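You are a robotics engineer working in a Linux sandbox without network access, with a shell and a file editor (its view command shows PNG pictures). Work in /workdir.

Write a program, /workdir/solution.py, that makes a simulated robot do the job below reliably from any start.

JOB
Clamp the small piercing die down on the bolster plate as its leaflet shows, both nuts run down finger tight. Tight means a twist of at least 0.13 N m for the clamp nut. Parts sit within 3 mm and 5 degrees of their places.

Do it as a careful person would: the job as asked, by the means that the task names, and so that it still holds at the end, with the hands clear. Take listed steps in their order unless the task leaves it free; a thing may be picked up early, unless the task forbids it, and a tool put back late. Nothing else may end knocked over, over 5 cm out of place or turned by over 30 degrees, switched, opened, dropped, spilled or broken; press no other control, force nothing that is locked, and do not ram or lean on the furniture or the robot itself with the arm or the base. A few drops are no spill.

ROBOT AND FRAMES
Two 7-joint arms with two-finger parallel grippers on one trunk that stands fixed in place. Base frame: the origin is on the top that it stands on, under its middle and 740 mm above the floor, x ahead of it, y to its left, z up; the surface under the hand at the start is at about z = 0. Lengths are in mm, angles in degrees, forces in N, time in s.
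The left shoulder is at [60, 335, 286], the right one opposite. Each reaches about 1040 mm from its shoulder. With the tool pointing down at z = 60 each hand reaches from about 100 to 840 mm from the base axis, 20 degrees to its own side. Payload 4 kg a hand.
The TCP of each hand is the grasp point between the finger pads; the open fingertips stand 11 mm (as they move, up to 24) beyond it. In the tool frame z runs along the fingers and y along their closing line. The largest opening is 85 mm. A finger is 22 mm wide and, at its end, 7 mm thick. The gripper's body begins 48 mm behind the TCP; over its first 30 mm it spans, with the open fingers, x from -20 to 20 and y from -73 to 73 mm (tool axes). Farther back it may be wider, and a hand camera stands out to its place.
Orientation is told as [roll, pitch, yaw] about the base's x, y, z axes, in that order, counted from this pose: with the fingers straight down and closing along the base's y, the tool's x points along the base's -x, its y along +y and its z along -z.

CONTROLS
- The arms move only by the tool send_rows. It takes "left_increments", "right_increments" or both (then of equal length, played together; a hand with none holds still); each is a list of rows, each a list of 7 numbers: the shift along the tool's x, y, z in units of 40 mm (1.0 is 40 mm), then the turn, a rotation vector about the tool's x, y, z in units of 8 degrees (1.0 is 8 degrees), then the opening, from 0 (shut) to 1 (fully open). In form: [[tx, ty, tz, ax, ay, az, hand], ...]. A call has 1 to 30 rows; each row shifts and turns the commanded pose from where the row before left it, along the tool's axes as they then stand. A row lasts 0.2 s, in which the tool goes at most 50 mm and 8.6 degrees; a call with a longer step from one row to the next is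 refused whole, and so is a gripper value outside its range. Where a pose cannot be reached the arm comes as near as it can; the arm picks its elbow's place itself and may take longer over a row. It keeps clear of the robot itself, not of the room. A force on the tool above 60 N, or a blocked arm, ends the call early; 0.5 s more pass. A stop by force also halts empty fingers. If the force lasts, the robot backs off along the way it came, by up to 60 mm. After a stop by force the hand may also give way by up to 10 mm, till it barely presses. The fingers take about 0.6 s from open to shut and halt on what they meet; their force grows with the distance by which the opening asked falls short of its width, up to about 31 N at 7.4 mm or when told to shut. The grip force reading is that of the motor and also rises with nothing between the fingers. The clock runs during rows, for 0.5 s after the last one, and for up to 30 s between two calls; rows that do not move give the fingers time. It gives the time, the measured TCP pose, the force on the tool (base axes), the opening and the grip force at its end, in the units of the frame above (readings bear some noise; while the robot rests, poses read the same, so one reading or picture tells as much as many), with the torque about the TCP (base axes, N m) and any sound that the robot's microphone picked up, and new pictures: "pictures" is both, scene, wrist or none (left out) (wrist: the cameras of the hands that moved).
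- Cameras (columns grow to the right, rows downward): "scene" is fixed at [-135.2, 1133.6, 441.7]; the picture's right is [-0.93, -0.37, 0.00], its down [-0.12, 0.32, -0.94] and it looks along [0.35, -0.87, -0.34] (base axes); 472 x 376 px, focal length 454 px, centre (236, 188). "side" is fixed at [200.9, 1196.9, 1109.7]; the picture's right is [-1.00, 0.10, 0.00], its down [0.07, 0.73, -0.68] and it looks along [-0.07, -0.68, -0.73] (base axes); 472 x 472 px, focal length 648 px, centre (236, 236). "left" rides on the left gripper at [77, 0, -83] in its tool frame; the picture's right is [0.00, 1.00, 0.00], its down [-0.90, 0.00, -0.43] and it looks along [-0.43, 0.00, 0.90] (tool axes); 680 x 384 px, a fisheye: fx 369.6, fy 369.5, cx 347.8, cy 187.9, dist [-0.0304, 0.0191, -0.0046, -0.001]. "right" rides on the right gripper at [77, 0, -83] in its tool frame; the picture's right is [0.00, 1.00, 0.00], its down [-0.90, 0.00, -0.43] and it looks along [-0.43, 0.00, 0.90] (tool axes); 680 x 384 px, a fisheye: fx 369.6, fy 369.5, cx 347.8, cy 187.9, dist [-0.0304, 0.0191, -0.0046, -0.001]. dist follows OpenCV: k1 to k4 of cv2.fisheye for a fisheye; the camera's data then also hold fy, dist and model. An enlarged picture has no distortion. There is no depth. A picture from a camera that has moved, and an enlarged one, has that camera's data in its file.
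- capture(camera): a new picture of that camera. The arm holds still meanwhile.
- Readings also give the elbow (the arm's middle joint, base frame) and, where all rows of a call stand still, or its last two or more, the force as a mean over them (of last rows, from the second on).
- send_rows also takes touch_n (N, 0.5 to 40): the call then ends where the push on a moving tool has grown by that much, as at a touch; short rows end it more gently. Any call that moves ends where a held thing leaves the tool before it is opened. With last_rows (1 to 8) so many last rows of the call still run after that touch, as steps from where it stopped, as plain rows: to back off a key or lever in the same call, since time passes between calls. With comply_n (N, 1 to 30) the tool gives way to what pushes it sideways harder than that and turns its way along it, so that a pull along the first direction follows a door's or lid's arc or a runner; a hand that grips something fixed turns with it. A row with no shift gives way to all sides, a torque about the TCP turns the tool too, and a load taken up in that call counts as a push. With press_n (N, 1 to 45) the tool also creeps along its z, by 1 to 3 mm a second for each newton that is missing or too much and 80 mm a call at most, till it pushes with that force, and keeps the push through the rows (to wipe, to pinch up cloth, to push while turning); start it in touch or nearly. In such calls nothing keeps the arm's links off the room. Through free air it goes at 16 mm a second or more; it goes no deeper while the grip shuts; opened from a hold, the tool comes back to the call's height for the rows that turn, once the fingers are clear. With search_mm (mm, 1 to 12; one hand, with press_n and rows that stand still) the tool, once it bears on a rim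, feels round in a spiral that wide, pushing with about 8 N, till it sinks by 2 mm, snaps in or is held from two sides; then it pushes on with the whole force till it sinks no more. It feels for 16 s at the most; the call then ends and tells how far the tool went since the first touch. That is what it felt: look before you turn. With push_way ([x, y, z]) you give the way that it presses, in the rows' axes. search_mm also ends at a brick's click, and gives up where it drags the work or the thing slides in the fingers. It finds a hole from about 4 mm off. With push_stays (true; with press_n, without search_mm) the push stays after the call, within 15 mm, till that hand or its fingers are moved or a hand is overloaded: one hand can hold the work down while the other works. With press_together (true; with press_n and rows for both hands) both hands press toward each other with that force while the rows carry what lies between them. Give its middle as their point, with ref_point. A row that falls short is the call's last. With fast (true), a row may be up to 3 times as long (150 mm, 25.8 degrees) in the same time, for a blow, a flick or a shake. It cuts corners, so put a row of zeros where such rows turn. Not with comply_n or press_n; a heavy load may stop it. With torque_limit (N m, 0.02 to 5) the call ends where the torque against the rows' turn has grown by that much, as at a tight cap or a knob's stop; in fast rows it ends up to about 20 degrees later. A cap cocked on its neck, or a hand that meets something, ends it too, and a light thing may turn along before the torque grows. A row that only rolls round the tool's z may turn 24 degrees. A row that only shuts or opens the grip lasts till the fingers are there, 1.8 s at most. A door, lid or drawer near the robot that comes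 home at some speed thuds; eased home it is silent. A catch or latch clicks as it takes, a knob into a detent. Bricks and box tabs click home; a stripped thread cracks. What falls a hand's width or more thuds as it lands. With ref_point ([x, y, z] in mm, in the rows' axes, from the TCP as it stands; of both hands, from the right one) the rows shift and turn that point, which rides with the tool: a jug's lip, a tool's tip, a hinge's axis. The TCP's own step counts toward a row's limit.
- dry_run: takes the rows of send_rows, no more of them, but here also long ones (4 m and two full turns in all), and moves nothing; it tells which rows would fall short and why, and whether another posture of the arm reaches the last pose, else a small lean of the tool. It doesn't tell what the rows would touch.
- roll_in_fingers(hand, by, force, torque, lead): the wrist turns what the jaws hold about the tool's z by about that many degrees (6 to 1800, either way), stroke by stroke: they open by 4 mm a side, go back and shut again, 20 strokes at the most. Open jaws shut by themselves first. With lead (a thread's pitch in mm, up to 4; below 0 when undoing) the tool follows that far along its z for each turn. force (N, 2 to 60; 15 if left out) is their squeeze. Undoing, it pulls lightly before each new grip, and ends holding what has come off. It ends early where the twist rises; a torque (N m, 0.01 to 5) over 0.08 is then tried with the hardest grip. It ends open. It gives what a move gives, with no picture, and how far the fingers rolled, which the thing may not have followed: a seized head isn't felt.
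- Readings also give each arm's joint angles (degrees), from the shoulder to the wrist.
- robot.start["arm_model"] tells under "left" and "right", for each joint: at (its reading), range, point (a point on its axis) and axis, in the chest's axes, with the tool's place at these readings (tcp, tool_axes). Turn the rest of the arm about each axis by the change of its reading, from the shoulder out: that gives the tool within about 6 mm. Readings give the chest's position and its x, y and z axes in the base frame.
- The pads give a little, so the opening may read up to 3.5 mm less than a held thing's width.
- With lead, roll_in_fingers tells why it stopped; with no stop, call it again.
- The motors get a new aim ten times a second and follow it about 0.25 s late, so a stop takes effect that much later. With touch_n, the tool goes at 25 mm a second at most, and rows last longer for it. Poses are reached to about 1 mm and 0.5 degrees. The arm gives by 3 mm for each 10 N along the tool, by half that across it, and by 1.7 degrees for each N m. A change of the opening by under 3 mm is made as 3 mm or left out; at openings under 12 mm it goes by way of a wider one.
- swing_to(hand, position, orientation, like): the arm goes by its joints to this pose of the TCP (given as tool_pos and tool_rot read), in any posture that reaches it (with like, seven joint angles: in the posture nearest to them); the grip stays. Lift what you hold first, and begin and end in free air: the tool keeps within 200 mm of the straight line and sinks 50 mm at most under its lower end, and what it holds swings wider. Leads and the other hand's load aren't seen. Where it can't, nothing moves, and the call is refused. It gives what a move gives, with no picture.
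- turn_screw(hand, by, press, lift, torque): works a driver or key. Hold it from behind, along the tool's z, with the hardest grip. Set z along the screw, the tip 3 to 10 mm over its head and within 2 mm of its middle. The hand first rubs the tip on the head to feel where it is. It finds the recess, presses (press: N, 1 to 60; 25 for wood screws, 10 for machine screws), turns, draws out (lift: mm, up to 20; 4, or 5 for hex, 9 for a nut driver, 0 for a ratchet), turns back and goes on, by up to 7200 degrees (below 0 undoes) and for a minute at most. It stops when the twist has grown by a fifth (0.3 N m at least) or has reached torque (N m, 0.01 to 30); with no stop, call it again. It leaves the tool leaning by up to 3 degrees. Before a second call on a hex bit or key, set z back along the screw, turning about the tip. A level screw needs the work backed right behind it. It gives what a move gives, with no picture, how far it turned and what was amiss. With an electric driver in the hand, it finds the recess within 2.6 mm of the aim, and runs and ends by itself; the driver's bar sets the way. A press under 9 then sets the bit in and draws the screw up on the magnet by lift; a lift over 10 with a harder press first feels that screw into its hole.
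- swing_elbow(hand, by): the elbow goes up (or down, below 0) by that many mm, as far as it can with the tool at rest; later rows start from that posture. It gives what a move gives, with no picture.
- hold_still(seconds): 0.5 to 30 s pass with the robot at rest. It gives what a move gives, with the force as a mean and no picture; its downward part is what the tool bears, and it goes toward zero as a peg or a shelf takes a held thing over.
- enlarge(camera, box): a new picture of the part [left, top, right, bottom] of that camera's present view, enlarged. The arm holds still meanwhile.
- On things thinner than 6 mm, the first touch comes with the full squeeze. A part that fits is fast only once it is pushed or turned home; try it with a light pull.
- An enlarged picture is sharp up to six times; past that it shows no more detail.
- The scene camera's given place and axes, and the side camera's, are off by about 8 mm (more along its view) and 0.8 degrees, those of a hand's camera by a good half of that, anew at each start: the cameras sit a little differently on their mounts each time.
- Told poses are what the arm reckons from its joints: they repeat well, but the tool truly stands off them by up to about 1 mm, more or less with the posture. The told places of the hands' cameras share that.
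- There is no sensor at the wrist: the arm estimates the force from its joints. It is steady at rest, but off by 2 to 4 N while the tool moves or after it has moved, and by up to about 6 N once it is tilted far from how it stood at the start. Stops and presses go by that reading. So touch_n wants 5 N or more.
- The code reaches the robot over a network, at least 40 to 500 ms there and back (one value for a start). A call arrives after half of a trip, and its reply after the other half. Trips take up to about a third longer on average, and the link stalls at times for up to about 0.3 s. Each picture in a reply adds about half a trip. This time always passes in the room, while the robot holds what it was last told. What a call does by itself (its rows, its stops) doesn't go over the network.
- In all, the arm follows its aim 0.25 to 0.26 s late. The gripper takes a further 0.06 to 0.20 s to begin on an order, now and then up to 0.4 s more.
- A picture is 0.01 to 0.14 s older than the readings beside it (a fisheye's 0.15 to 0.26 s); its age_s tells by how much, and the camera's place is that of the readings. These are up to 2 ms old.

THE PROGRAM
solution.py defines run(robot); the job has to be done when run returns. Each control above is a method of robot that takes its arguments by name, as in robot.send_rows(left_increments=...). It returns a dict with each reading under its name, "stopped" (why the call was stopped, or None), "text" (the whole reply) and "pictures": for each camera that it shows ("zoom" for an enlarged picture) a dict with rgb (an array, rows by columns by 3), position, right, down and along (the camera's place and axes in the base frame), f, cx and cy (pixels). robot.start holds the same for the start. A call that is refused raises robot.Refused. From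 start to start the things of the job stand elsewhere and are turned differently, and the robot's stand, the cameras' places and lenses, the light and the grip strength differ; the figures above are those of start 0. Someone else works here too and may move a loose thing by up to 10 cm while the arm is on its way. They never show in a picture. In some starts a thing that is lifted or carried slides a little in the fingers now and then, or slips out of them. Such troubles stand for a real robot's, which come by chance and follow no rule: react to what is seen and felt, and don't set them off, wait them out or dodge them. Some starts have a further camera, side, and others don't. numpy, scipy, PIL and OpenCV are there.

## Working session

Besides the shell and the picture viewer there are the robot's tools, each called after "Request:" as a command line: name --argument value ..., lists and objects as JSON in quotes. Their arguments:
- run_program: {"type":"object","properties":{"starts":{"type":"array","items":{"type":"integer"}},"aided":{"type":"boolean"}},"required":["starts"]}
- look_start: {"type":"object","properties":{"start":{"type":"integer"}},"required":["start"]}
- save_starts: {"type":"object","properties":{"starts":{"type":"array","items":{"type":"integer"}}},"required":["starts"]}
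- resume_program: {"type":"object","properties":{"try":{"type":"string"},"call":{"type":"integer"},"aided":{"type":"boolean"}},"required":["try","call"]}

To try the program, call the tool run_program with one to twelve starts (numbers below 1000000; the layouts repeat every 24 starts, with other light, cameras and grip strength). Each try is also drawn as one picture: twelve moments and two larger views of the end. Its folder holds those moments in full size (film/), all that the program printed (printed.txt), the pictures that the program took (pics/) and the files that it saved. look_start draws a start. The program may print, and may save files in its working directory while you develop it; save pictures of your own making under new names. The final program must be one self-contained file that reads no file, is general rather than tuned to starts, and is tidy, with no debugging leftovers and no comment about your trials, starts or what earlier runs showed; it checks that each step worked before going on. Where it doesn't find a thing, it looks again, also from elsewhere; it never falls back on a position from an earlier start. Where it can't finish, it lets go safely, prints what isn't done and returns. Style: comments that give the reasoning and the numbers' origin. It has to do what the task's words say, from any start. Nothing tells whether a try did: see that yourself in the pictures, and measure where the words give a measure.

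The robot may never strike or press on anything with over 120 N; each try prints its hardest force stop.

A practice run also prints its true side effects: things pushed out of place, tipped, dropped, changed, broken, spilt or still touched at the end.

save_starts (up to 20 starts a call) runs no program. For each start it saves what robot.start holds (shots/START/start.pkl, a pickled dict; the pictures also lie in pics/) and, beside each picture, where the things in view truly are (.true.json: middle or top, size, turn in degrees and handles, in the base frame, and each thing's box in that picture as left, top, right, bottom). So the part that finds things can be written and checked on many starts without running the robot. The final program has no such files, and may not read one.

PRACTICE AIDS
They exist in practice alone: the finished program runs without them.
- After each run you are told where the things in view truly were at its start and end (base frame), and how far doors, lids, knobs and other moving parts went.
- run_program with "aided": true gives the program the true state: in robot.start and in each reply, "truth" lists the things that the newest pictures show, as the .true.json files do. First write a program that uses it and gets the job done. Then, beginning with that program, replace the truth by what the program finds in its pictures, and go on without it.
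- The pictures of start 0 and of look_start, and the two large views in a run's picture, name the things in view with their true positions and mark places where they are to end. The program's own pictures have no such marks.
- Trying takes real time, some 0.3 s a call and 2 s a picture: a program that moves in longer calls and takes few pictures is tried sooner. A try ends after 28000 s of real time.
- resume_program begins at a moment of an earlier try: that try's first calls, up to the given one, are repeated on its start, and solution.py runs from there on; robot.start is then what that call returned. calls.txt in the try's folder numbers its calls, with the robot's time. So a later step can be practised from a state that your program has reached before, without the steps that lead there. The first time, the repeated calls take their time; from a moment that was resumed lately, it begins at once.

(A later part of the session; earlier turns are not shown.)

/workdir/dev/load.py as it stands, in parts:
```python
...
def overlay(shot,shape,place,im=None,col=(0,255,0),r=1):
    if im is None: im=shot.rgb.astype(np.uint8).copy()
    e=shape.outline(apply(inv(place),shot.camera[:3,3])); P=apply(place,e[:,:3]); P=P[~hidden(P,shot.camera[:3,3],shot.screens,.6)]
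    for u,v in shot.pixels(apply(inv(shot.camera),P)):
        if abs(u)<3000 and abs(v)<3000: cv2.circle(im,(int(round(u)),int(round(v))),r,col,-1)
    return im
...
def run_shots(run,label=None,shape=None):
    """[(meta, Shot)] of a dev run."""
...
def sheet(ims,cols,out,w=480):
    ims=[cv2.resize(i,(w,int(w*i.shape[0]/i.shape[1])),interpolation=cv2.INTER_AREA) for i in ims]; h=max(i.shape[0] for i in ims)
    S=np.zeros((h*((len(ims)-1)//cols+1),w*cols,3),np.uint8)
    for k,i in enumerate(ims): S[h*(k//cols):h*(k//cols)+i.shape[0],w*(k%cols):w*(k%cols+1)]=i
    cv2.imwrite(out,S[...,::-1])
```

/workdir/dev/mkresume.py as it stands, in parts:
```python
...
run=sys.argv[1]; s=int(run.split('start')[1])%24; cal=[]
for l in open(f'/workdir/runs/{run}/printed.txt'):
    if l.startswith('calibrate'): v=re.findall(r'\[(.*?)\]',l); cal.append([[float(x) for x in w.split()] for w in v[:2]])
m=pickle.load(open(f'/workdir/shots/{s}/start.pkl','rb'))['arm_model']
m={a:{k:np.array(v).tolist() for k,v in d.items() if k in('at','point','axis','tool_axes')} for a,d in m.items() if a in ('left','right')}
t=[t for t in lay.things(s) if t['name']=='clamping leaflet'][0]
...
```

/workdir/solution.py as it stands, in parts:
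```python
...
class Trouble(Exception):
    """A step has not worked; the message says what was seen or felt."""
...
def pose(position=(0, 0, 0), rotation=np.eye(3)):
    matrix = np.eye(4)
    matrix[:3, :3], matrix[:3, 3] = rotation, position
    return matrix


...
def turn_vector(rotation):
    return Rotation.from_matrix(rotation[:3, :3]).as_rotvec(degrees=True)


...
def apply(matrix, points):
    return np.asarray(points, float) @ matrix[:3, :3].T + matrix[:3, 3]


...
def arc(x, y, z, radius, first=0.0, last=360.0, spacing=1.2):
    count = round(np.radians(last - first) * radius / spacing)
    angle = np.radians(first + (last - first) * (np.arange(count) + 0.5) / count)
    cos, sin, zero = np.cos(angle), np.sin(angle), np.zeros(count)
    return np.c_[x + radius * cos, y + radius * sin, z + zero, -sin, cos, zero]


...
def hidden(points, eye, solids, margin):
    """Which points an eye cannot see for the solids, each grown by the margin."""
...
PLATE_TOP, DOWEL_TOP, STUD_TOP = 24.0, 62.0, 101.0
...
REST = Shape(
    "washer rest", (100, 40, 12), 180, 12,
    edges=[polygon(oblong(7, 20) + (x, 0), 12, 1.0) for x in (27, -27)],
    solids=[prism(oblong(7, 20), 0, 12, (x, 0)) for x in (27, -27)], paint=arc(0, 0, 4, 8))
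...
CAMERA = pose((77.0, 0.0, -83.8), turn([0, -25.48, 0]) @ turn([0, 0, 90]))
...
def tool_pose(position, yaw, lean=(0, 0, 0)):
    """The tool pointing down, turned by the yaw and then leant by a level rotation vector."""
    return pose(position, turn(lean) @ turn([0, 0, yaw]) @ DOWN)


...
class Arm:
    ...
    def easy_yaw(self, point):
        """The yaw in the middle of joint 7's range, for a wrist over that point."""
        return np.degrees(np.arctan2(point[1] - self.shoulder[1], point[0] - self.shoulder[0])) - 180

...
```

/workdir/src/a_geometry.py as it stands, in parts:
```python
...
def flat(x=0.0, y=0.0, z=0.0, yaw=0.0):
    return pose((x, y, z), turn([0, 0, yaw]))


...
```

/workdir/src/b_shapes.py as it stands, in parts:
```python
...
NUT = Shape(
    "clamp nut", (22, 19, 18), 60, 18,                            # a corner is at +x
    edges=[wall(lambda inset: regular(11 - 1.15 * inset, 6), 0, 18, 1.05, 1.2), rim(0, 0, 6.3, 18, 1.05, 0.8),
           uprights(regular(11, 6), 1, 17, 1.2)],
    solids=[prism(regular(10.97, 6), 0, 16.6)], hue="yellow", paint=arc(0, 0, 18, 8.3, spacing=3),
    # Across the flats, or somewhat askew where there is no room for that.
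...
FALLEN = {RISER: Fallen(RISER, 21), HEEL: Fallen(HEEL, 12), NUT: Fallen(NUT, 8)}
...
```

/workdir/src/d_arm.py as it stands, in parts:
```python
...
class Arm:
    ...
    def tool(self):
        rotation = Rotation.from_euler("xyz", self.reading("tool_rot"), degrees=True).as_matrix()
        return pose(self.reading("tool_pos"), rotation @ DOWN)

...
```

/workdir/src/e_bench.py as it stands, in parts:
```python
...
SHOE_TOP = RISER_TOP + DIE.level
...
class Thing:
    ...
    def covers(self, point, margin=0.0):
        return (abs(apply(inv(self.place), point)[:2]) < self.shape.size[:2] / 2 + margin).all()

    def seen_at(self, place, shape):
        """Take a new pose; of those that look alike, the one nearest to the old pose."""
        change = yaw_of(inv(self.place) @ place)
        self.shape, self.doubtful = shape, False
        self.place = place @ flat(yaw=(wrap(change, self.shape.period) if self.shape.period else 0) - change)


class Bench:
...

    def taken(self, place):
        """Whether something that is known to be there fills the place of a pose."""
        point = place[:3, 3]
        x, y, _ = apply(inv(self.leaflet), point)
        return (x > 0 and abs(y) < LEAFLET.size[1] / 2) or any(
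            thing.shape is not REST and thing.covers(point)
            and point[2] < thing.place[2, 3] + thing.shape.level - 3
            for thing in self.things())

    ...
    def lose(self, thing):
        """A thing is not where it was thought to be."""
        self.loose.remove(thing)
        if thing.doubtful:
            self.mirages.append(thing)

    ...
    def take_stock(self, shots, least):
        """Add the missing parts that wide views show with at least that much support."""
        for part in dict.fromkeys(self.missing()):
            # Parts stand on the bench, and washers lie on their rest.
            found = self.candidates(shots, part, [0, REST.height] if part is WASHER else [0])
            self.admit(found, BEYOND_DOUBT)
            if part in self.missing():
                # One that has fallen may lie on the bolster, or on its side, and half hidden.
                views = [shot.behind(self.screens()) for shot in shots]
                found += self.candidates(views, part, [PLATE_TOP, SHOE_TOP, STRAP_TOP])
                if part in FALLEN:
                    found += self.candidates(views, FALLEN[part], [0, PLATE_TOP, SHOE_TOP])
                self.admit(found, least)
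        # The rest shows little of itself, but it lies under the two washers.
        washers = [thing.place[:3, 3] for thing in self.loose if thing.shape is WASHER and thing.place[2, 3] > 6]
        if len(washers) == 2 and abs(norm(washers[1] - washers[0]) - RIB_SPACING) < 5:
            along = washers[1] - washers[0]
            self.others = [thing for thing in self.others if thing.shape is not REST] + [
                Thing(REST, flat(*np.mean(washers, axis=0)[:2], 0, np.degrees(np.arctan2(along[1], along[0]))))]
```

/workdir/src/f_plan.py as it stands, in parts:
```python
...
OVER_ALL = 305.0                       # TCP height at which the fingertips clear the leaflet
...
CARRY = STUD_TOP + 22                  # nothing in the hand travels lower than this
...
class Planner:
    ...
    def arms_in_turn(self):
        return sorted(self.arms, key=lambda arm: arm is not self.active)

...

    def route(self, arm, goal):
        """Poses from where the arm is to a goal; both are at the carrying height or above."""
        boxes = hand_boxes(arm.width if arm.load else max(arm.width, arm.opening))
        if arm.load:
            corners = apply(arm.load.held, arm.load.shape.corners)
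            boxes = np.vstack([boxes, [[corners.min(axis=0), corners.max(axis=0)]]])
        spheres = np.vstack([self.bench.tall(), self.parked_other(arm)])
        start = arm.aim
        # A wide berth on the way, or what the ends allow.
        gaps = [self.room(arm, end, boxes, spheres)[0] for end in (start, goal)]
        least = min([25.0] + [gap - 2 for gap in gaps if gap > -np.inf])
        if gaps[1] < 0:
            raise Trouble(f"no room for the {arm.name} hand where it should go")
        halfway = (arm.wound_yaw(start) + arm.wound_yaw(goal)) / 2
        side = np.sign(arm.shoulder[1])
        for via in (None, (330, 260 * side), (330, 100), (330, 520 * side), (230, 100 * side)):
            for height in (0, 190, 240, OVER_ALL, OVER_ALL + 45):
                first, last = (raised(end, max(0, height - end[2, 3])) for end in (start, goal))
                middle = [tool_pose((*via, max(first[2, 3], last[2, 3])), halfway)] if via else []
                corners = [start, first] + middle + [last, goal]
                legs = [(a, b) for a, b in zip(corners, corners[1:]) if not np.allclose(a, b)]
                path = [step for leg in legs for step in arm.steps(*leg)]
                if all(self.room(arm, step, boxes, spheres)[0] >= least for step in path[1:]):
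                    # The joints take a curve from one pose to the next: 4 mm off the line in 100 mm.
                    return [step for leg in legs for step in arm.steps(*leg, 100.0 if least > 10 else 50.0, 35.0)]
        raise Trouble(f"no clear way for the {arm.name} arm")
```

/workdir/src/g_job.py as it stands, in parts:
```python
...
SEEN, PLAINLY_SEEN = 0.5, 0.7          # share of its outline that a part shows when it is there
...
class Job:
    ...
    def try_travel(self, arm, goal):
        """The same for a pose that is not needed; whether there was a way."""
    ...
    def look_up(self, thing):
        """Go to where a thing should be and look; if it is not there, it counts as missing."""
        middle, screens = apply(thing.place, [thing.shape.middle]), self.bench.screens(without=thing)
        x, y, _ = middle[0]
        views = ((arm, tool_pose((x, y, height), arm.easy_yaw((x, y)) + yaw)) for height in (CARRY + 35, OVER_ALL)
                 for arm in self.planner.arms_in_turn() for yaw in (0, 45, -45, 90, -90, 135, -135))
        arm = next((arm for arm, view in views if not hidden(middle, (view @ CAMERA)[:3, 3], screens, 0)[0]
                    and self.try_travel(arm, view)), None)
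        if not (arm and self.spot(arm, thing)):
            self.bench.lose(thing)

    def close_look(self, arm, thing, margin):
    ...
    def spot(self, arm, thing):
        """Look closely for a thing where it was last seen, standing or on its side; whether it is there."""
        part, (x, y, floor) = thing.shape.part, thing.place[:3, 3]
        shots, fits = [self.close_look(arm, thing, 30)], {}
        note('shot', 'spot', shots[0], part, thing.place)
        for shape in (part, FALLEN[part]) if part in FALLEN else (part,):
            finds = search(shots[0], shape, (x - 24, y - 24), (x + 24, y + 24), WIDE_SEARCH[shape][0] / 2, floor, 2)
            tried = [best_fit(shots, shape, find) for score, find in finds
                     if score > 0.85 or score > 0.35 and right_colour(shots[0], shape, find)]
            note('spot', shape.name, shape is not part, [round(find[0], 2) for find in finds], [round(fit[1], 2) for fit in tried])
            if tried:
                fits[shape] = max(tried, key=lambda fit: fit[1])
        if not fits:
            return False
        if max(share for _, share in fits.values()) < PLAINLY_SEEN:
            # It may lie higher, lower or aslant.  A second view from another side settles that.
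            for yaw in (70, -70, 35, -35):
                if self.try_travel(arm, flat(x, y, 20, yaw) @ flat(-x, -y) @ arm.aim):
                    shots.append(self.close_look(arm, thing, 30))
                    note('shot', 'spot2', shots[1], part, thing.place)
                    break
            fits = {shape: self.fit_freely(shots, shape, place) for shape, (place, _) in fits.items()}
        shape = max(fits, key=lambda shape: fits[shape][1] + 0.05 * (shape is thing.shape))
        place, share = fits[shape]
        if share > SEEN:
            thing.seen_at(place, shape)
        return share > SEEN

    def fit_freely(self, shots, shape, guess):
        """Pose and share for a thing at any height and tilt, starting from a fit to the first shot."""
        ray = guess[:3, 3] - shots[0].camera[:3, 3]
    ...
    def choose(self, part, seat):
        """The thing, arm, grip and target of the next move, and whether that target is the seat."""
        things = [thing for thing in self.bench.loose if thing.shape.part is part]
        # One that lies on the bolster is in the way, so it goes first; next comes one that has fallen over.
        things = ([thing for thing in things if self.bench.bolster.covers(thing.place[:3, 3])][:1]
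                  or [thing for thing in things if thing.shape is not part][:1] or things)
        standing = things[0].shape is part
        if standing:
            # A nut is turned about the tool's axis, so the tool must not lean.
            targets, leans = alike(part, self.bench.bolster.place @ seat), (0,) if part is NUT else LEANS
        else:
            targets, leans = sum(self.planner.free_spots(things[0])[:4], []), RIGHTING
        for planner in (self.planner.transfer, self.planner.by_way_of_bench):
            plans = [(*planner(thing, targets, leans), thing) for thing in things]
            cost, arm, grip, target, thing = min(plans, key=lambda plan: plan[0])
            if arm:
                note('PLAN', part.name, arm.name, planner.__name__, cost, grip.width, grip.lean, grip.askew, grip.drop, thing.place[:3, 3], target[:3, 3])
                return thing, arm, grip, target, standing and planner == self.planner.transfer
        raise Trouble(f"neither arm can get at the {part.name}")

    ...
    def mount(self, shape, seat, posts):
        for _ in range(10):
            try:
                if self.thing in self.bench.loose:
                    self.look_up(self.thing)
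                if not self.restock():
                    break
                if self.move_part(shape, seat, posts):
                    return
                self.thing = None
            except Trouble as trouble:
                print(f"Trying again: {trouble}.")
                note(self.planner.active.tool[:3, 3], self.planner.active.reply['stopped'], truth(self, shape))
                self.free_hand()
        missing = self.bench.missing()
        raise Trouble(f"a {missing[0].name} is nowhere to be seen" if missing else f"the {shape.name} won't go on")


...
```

View /tmp/a.png

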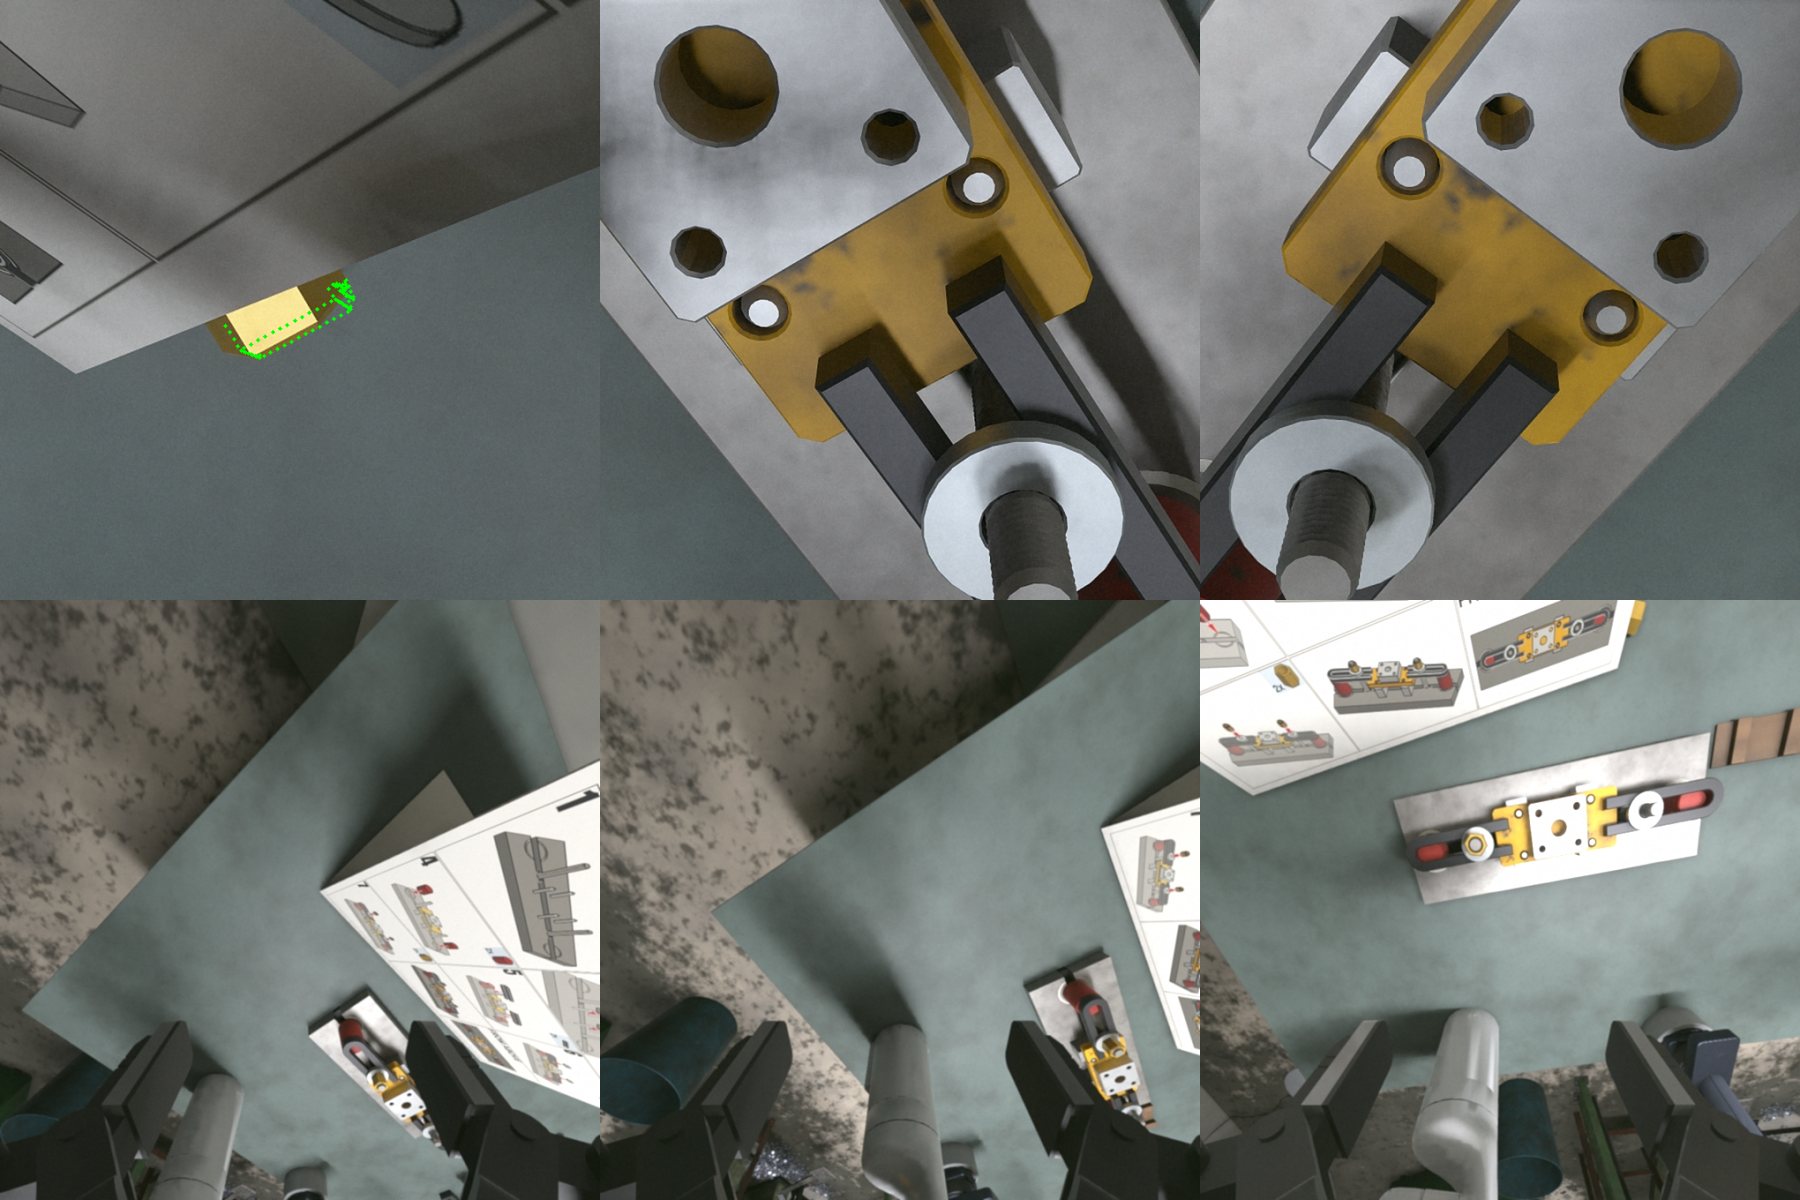

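```bash
cd /workdir && python3 - <<'E'
import re
def sub(path, a, b):
    s=open(path).read(); assert s.count(a)==1,(path,a,s.count(a)); open(path,'w').write(s.replace(a,b))
sub('src/g_job.py','''        middle, screens = apply(thing.place, [thing.shape.middle]), self.bench.screens(without=thing)
        x, y, _ = middle[0]
        views = ((arm, tool_pose((x, y, height), arm.easy_yaw((x, y)) + yaw)) for height in (CARRY + 35, OVER_ALL)
                 for arm in self.planner.arms_in_turn() for yaw in (0, 45, -45, 90, -90, 135, -135))
        arm = next((arm for arm, view in views if not hidden(middle, (view @ CAMERA)[:3, 3], screens, 0)[0]
                    and self.try_travel(arm, view)), None)
        if not (arm and self.spot(arm, thing)):
            self.bench.lose(thing)
''','''        arm = next((arm for arm, view in self.planner.views_of(thing) if self.try_travel(arm, view)), None)
        if not (arm and self.spot(arm, thing)):
            self.bench.lose(thing)
''')
sub('src/f_plan.py','''    def route(self, arm, goal):''','''    def views_of(self, thing):
        """(Arm, pose) from which to look at a thing; near ones and those that show most of it first."""
        x, y, z = apply(thing.place, thing.shape.middle)
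        around = arc(x, y, z, thing.shape.radius + 8, spacing=thing.shape.radius / 2)[:, :3]
        screens = self.bench.screens(without=thing)
        views = [(arm, tool_pose((x, y, height), arm.easy_yaw((x, y)) + yaw)) for height in (CARRY + 35, OVER_ALL)
                 for arm in self.arms_in_turn() for yaw in (0, 45, -45, 90, -90, 135, -135)]
        return sorted(views, key=lambda view: hidden(around, (view[1] @ CAMERA)[:3, 3], screens, 0).mean()
                      + 0.3 * (view[1][2, 3] > OVER_ALL - 1) + 0.1 * (view[0] is not self.active))

    def route(self, arm, goal):''')
sub('src/e_bench.py','''    def taken(self, place):
        """Whether something that is known to be there fills the place of a pose."""''','''    def taken(self, place, without=None):
        """Whether something else that is known to be there fills the place of a pose."""''')
sub('src/e_bench.py','''            thing.shape is not REST and thing.covers(point)
            and point[2]''','''            thing is not without and thing.shape is not REST and thing.covers(point)
            and point[2]''')
sub('src/e_bench.py','FALLEN[part], [0, PLATE_TOP, SHOE_TOP])','FALLEN[part], [0, PLATE_TOP])')
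sub('src/g_job.py','''        place, share = fits[shape]
        if share > SEEN:
            thing.seen_at(place, shape)
        return share > SEEN
''','''        place, share = fits[shape]
        # The edges of a known thing can pass for a part that is sunk into it.
        if share < SEEN or thing.doubtful and self.bench.taken(place, without=thing):
            return False
        thing.seen_at(place, shape)
        return True
''')
sub('src/g_job.py','''        raise Trouble(f"neither arm can get at the {part.name}")''','''        for thing in things:
            thing.doubtful = True        # perhaps it does not lie as it seemed to
            self.bench.lose(thing)
        raise Trouble(f"neither arm can get at the {part.name}")''')
E
cat > dev/notes.py <<'E'


SHOTS = []


def note(*words):
    if isinstance(words[0], str) and words[0] == 'shot':
        import pickle
        shot = words[2]
        SHOTS.append(dict(label=words[1], f=shot.focal, centre=shot.centre, tool=shot.tool, mount=shot.mount, screens=shot.screens,
                          sum=int(shot.rgb[::7, ::7].astype(np.int64).sum()), shape=words[3].name, place=words[4]))
        pickle.dump(SHOTS, open('shots.pkl', 'wb'))
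        return
    np.set_printoptions(suppress=True, linewidth=200)
    with open('notes.txt', 'a') as f:
        print(*[np.round(w, 2) if isinstance(w, (float, np.ndarray)) else w for w in words], file=f)


def six(m):
    return np.r_[m[:3, 3], turn_vector(m)]


def truth(job, shape):
    reply = job.robot.capture(camera=job.planner.active.name)
    return [{k: v for k, v in t.items() if k not in ('name', 'box', 'size')} for t in reply.get('truth', []) if shape.name == t['name']]
E
sed -i "s|note(self.planner.active.tool\[:3, 3\], self.planner.active.reply\['stopped'\], truth(self, shape))|note('TROUBLE', trouble, self.planner.active.reply['time_s'], self.planner.active.tool[:3, 3], self.planner.active.reply['stopped'], truth(self, shape))|" src/g_job.py
sed -i "s|for l in open(f'/workdir/runs/{run}/printed.txt'):|import os\nfor l in open(f'/workdir/runs/{run}/'+('notes.txt' if os.path.exists(f'/workdir/runs/{run}/notes.txt') else 'printed.txt')):|" dev/mkresume.py
cat dev/sum.py; python3 dev/mkresume.py 028_start3 10 0 && dev/build.sh /tmp/tail.py && python3 -c "import ast;ast.parse(open('solution.py').read())"
```

```text
import sys,glob,re
# short summary of runs: dev/sum.py 025
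for d in sorted(glob.glob(f'/workdir/runs/{sys.argv[1]}_start*'),key=lambda d:int(d.split('start')[-1])):
    L=open(d+'/printed.txt').read().split('\n')
    print('==',d.split('/')[-1], len([l for l in L if l.startswith(' held')]),'lifts')
    for i,l in enumerate(L):
        if l.startswith(('Trying','Not done','The die','Traceback',' pushed',' two views')) or 'Error' in l: print('  ',i,l[:150])
        if l.startswith('Trying') and i+1<len(L): print('      ',L[i+1][:330])
        m=re.match(r'( held| plate| check \D+| nut) ?([\d.]+) ',l)
        if m and float(m[2])<0.62: print('   low',i,l[:120])
        if l.startswith(' in hand'):
            v=re.findall(r'\[(.*?)\]',l); sh=max(map(float,v[0].split(','))); x=list(map(float,v[1].split()))
            if sh<0.62 or max(map(abs,x[:3]))>1.5 or max(map(abs,x[3:]))>2: print('  ',i,l[:120])
```

Request:
resume_program --try "028_start3" --call 528 --aided true

```text
start 3: the program crashed; ended at 1834 s after 423 calls; force stops 0; side effects: none; picture: runs/032_start3/film.png
truly, at the start (base frame, mm): piercing die middle [121.0, 133.0, 15.0], turned 0.0 degrees; riser block middle [387.0, 438.0, 13.0], turned -154.0 degrees; heel block middle [190.0, 211.0, 19.0], turned 152.0 degrees; hairpin strap middle [187.0, 0.0, 6.0], turned 90.0 degrees; clamp washer middle [394.0, -41.0, 15.0], turned -95.0 degrees; riser block middle [242.0, 515.0, 13.0], turned 29.0 degrees; heel block middle [317.0, 587.0, 19.0], turned 147.0 degrees; hairpin strap middle [546.0, -54.0, 6.0], turned 120.0 degrees; clamp washer middle [390.0, -95.0, 15.0], turned -95.0 degrees; clamp nut middle [492.0, 44.0, 9.0], turned -82.0 degrees; clamp nut middle [223.0, -184.0, 9.0], turned -147.0 degrees; clamping leaflet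 middle [556.0, 304.0, 133.0], turned -85.0 degrees; washer rest middle [392.0, -68.0, 6.0], turned -95.0 degrees; trial blank middle [331.0, -305.0, 40.0], turned -90.0 degrees; blank stand middle [346.0, -305.0, 20.0], turned -90.0 degrees; die insert middle [226.0, -285.0, 7.0], turned 90.0 degrees
truly, at the end (base frame, mm): piercing die middle [346.0, 171.0, 65.0], turned -90.0 degrees; riser block middle [346.0, 206.0, 37.0], turned 90.0 degrees; heel block middle [346.0, 30.0, 43.0], turned 122.0 degrees; hairpin strap middle [346.0, 273.0, 68.0], turned 90.0 degrees; clamp washer middle [345.0, 252.0, 77.0], turned -6.0 degrees; riser block middle [346.0, 134.0, 37.0], turned 90.0 degrees; heel block middle [346.0, 310.0, 43.0], turned -33.0 degrees; hairpin strap middle [346.0, 68.0, 68.0], turned -90.0 degrees; clamp washer middle [346.0, 88.0, 77.0], turned 1.0 degrees; clamp nut middle [510.0, 77.0, 10.0], turned -19.0 degrees; clamp nut middle [346.0, 252.0, 89.0], turned -75.0 degrees; clamping leaflet middle [556.0, 304.0, 133.0], turned -85.0 degrees; washer rest middle [393.0, -68.0, 6.0], turned -92.0 degrees
Trying again: neither arm can get at the clamp nut.
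Trying again: neither arm can get at the clamp nut.
Trying again: neither arm can get at the clamp nut.
Traceback (most recent call last):
  File "solution.py", line 1762, in run
    for step in STEPS[10:][:99]: job.mount(*step)
                                 ~~~~~~~~~^^^^^^^
  File "solution.py", line 1712, in mount
    raise Trouble(f"a {missing[0].name} is nowhere to be seen" if missing else f"the {shape.name} won't go on")
<run_path>.Trouble: a clamp nut is nowhere to be seen
```

```bash
cd /workdir && sed -i "s|L=open(d+'/printed.txt').read().split('\\\\n')|L=open(d+'/notes.txt').read().split('\\\\n')+open(d+'/printed.txt').read().split('\\\\n')[-3:]|; s|startswith(('Trying','Not done'|startswith(('TROUBLE','Not done'|; /if l.startswith('Trying') and/d; s|l\[:150\]|l[:330]|" dev/sum.py && cut -c1-200 runs/032_start3/notes.txt | head -40
cat > dev/t22.py <<'E'
import sys
exec(open('dev/load.py').read())
ims=[]
for m,s in run_shots('032_start3')[:6]:
    print(m['label'],m['file'],s.tool[:3,3],m['place'][:3,3],s.rgb.shape)
    im=overlay(s,FALLEN[NUT],flat(510,77,0,-19+90),r=2)
    ims.append(im)
sheet(ims,3,'/tmp/a.png',500)
E
python3 dev/t22.py
```

```text
stock clamp nut True 1.59 [508.63  69.35   0.  ] 0.0
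spot clamp nut False [0.44, 0.4] [0.4]
spot clamp nut True [0.77, 0.47] [0.9]
TROUBLE neither arm can get at the clamp nut 1076.2 [508.4  69.5 157.8] None [{'centre': [510.0, 77.0, 10.0], 'yaw': -19.0, 'tilt': 90, 'foot_top_z': [-5.0, 24.0]}, {'centre': [346.0, 252.0, 89.0], 'y
stock clamp nut True 1.19 [508.17  80.29   0.  ] 0.0
spot clamp nut False [0.44, 0.34] [0.39]
spot clamp nut True [0.6, 0.37] [0.78]
TROUBLE neither arm can get at the clamp nut 1258.9 [508.4  80.  157.9] None [{'centre': [510.0, 77.0, 10.0], 'yaw': -19.0, 'tilt': 90, 'foot_top_z': [-5.0, 24.0]}, {'centre': [346.0, 252.0, 89.0], 'y
stock clamp nut False 0.94 [509.53  78.2    0.  ] 36.23
spot clamp nut False [0.45, 0.34] [0.43]
spot clamp nut True [0.77, 0.42] [0.83]
TROUBLE neither arm can get at the clamp nut 1550.6 [508.9  78.3 158.1] None [{'centre': [510.0, 77.0, 10.0], 'yaw': -19.0, 'tilt': 90, 'foot_top_z': [-5.0, 24.0]}, {'centre': [346.0, 252.0, 89.0], 'y
spot /workdir/runs/032_start3/pics/629_zoom.png [508.4  69.5 157.8] [508.63  69.35   0.  ] (680, 680, 3)
spot /workdir/runs/032_start3/pics/719_zoom.png [508.4  80.  157.9] [508.17  80.29   0.  ] (680, 680, 3)
spot /workdir/runs/032_start3/pics/871_zoom.png [508.9  78.3 158.1] [509.53  78.2    0.  ] (680, 680, 3)
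```

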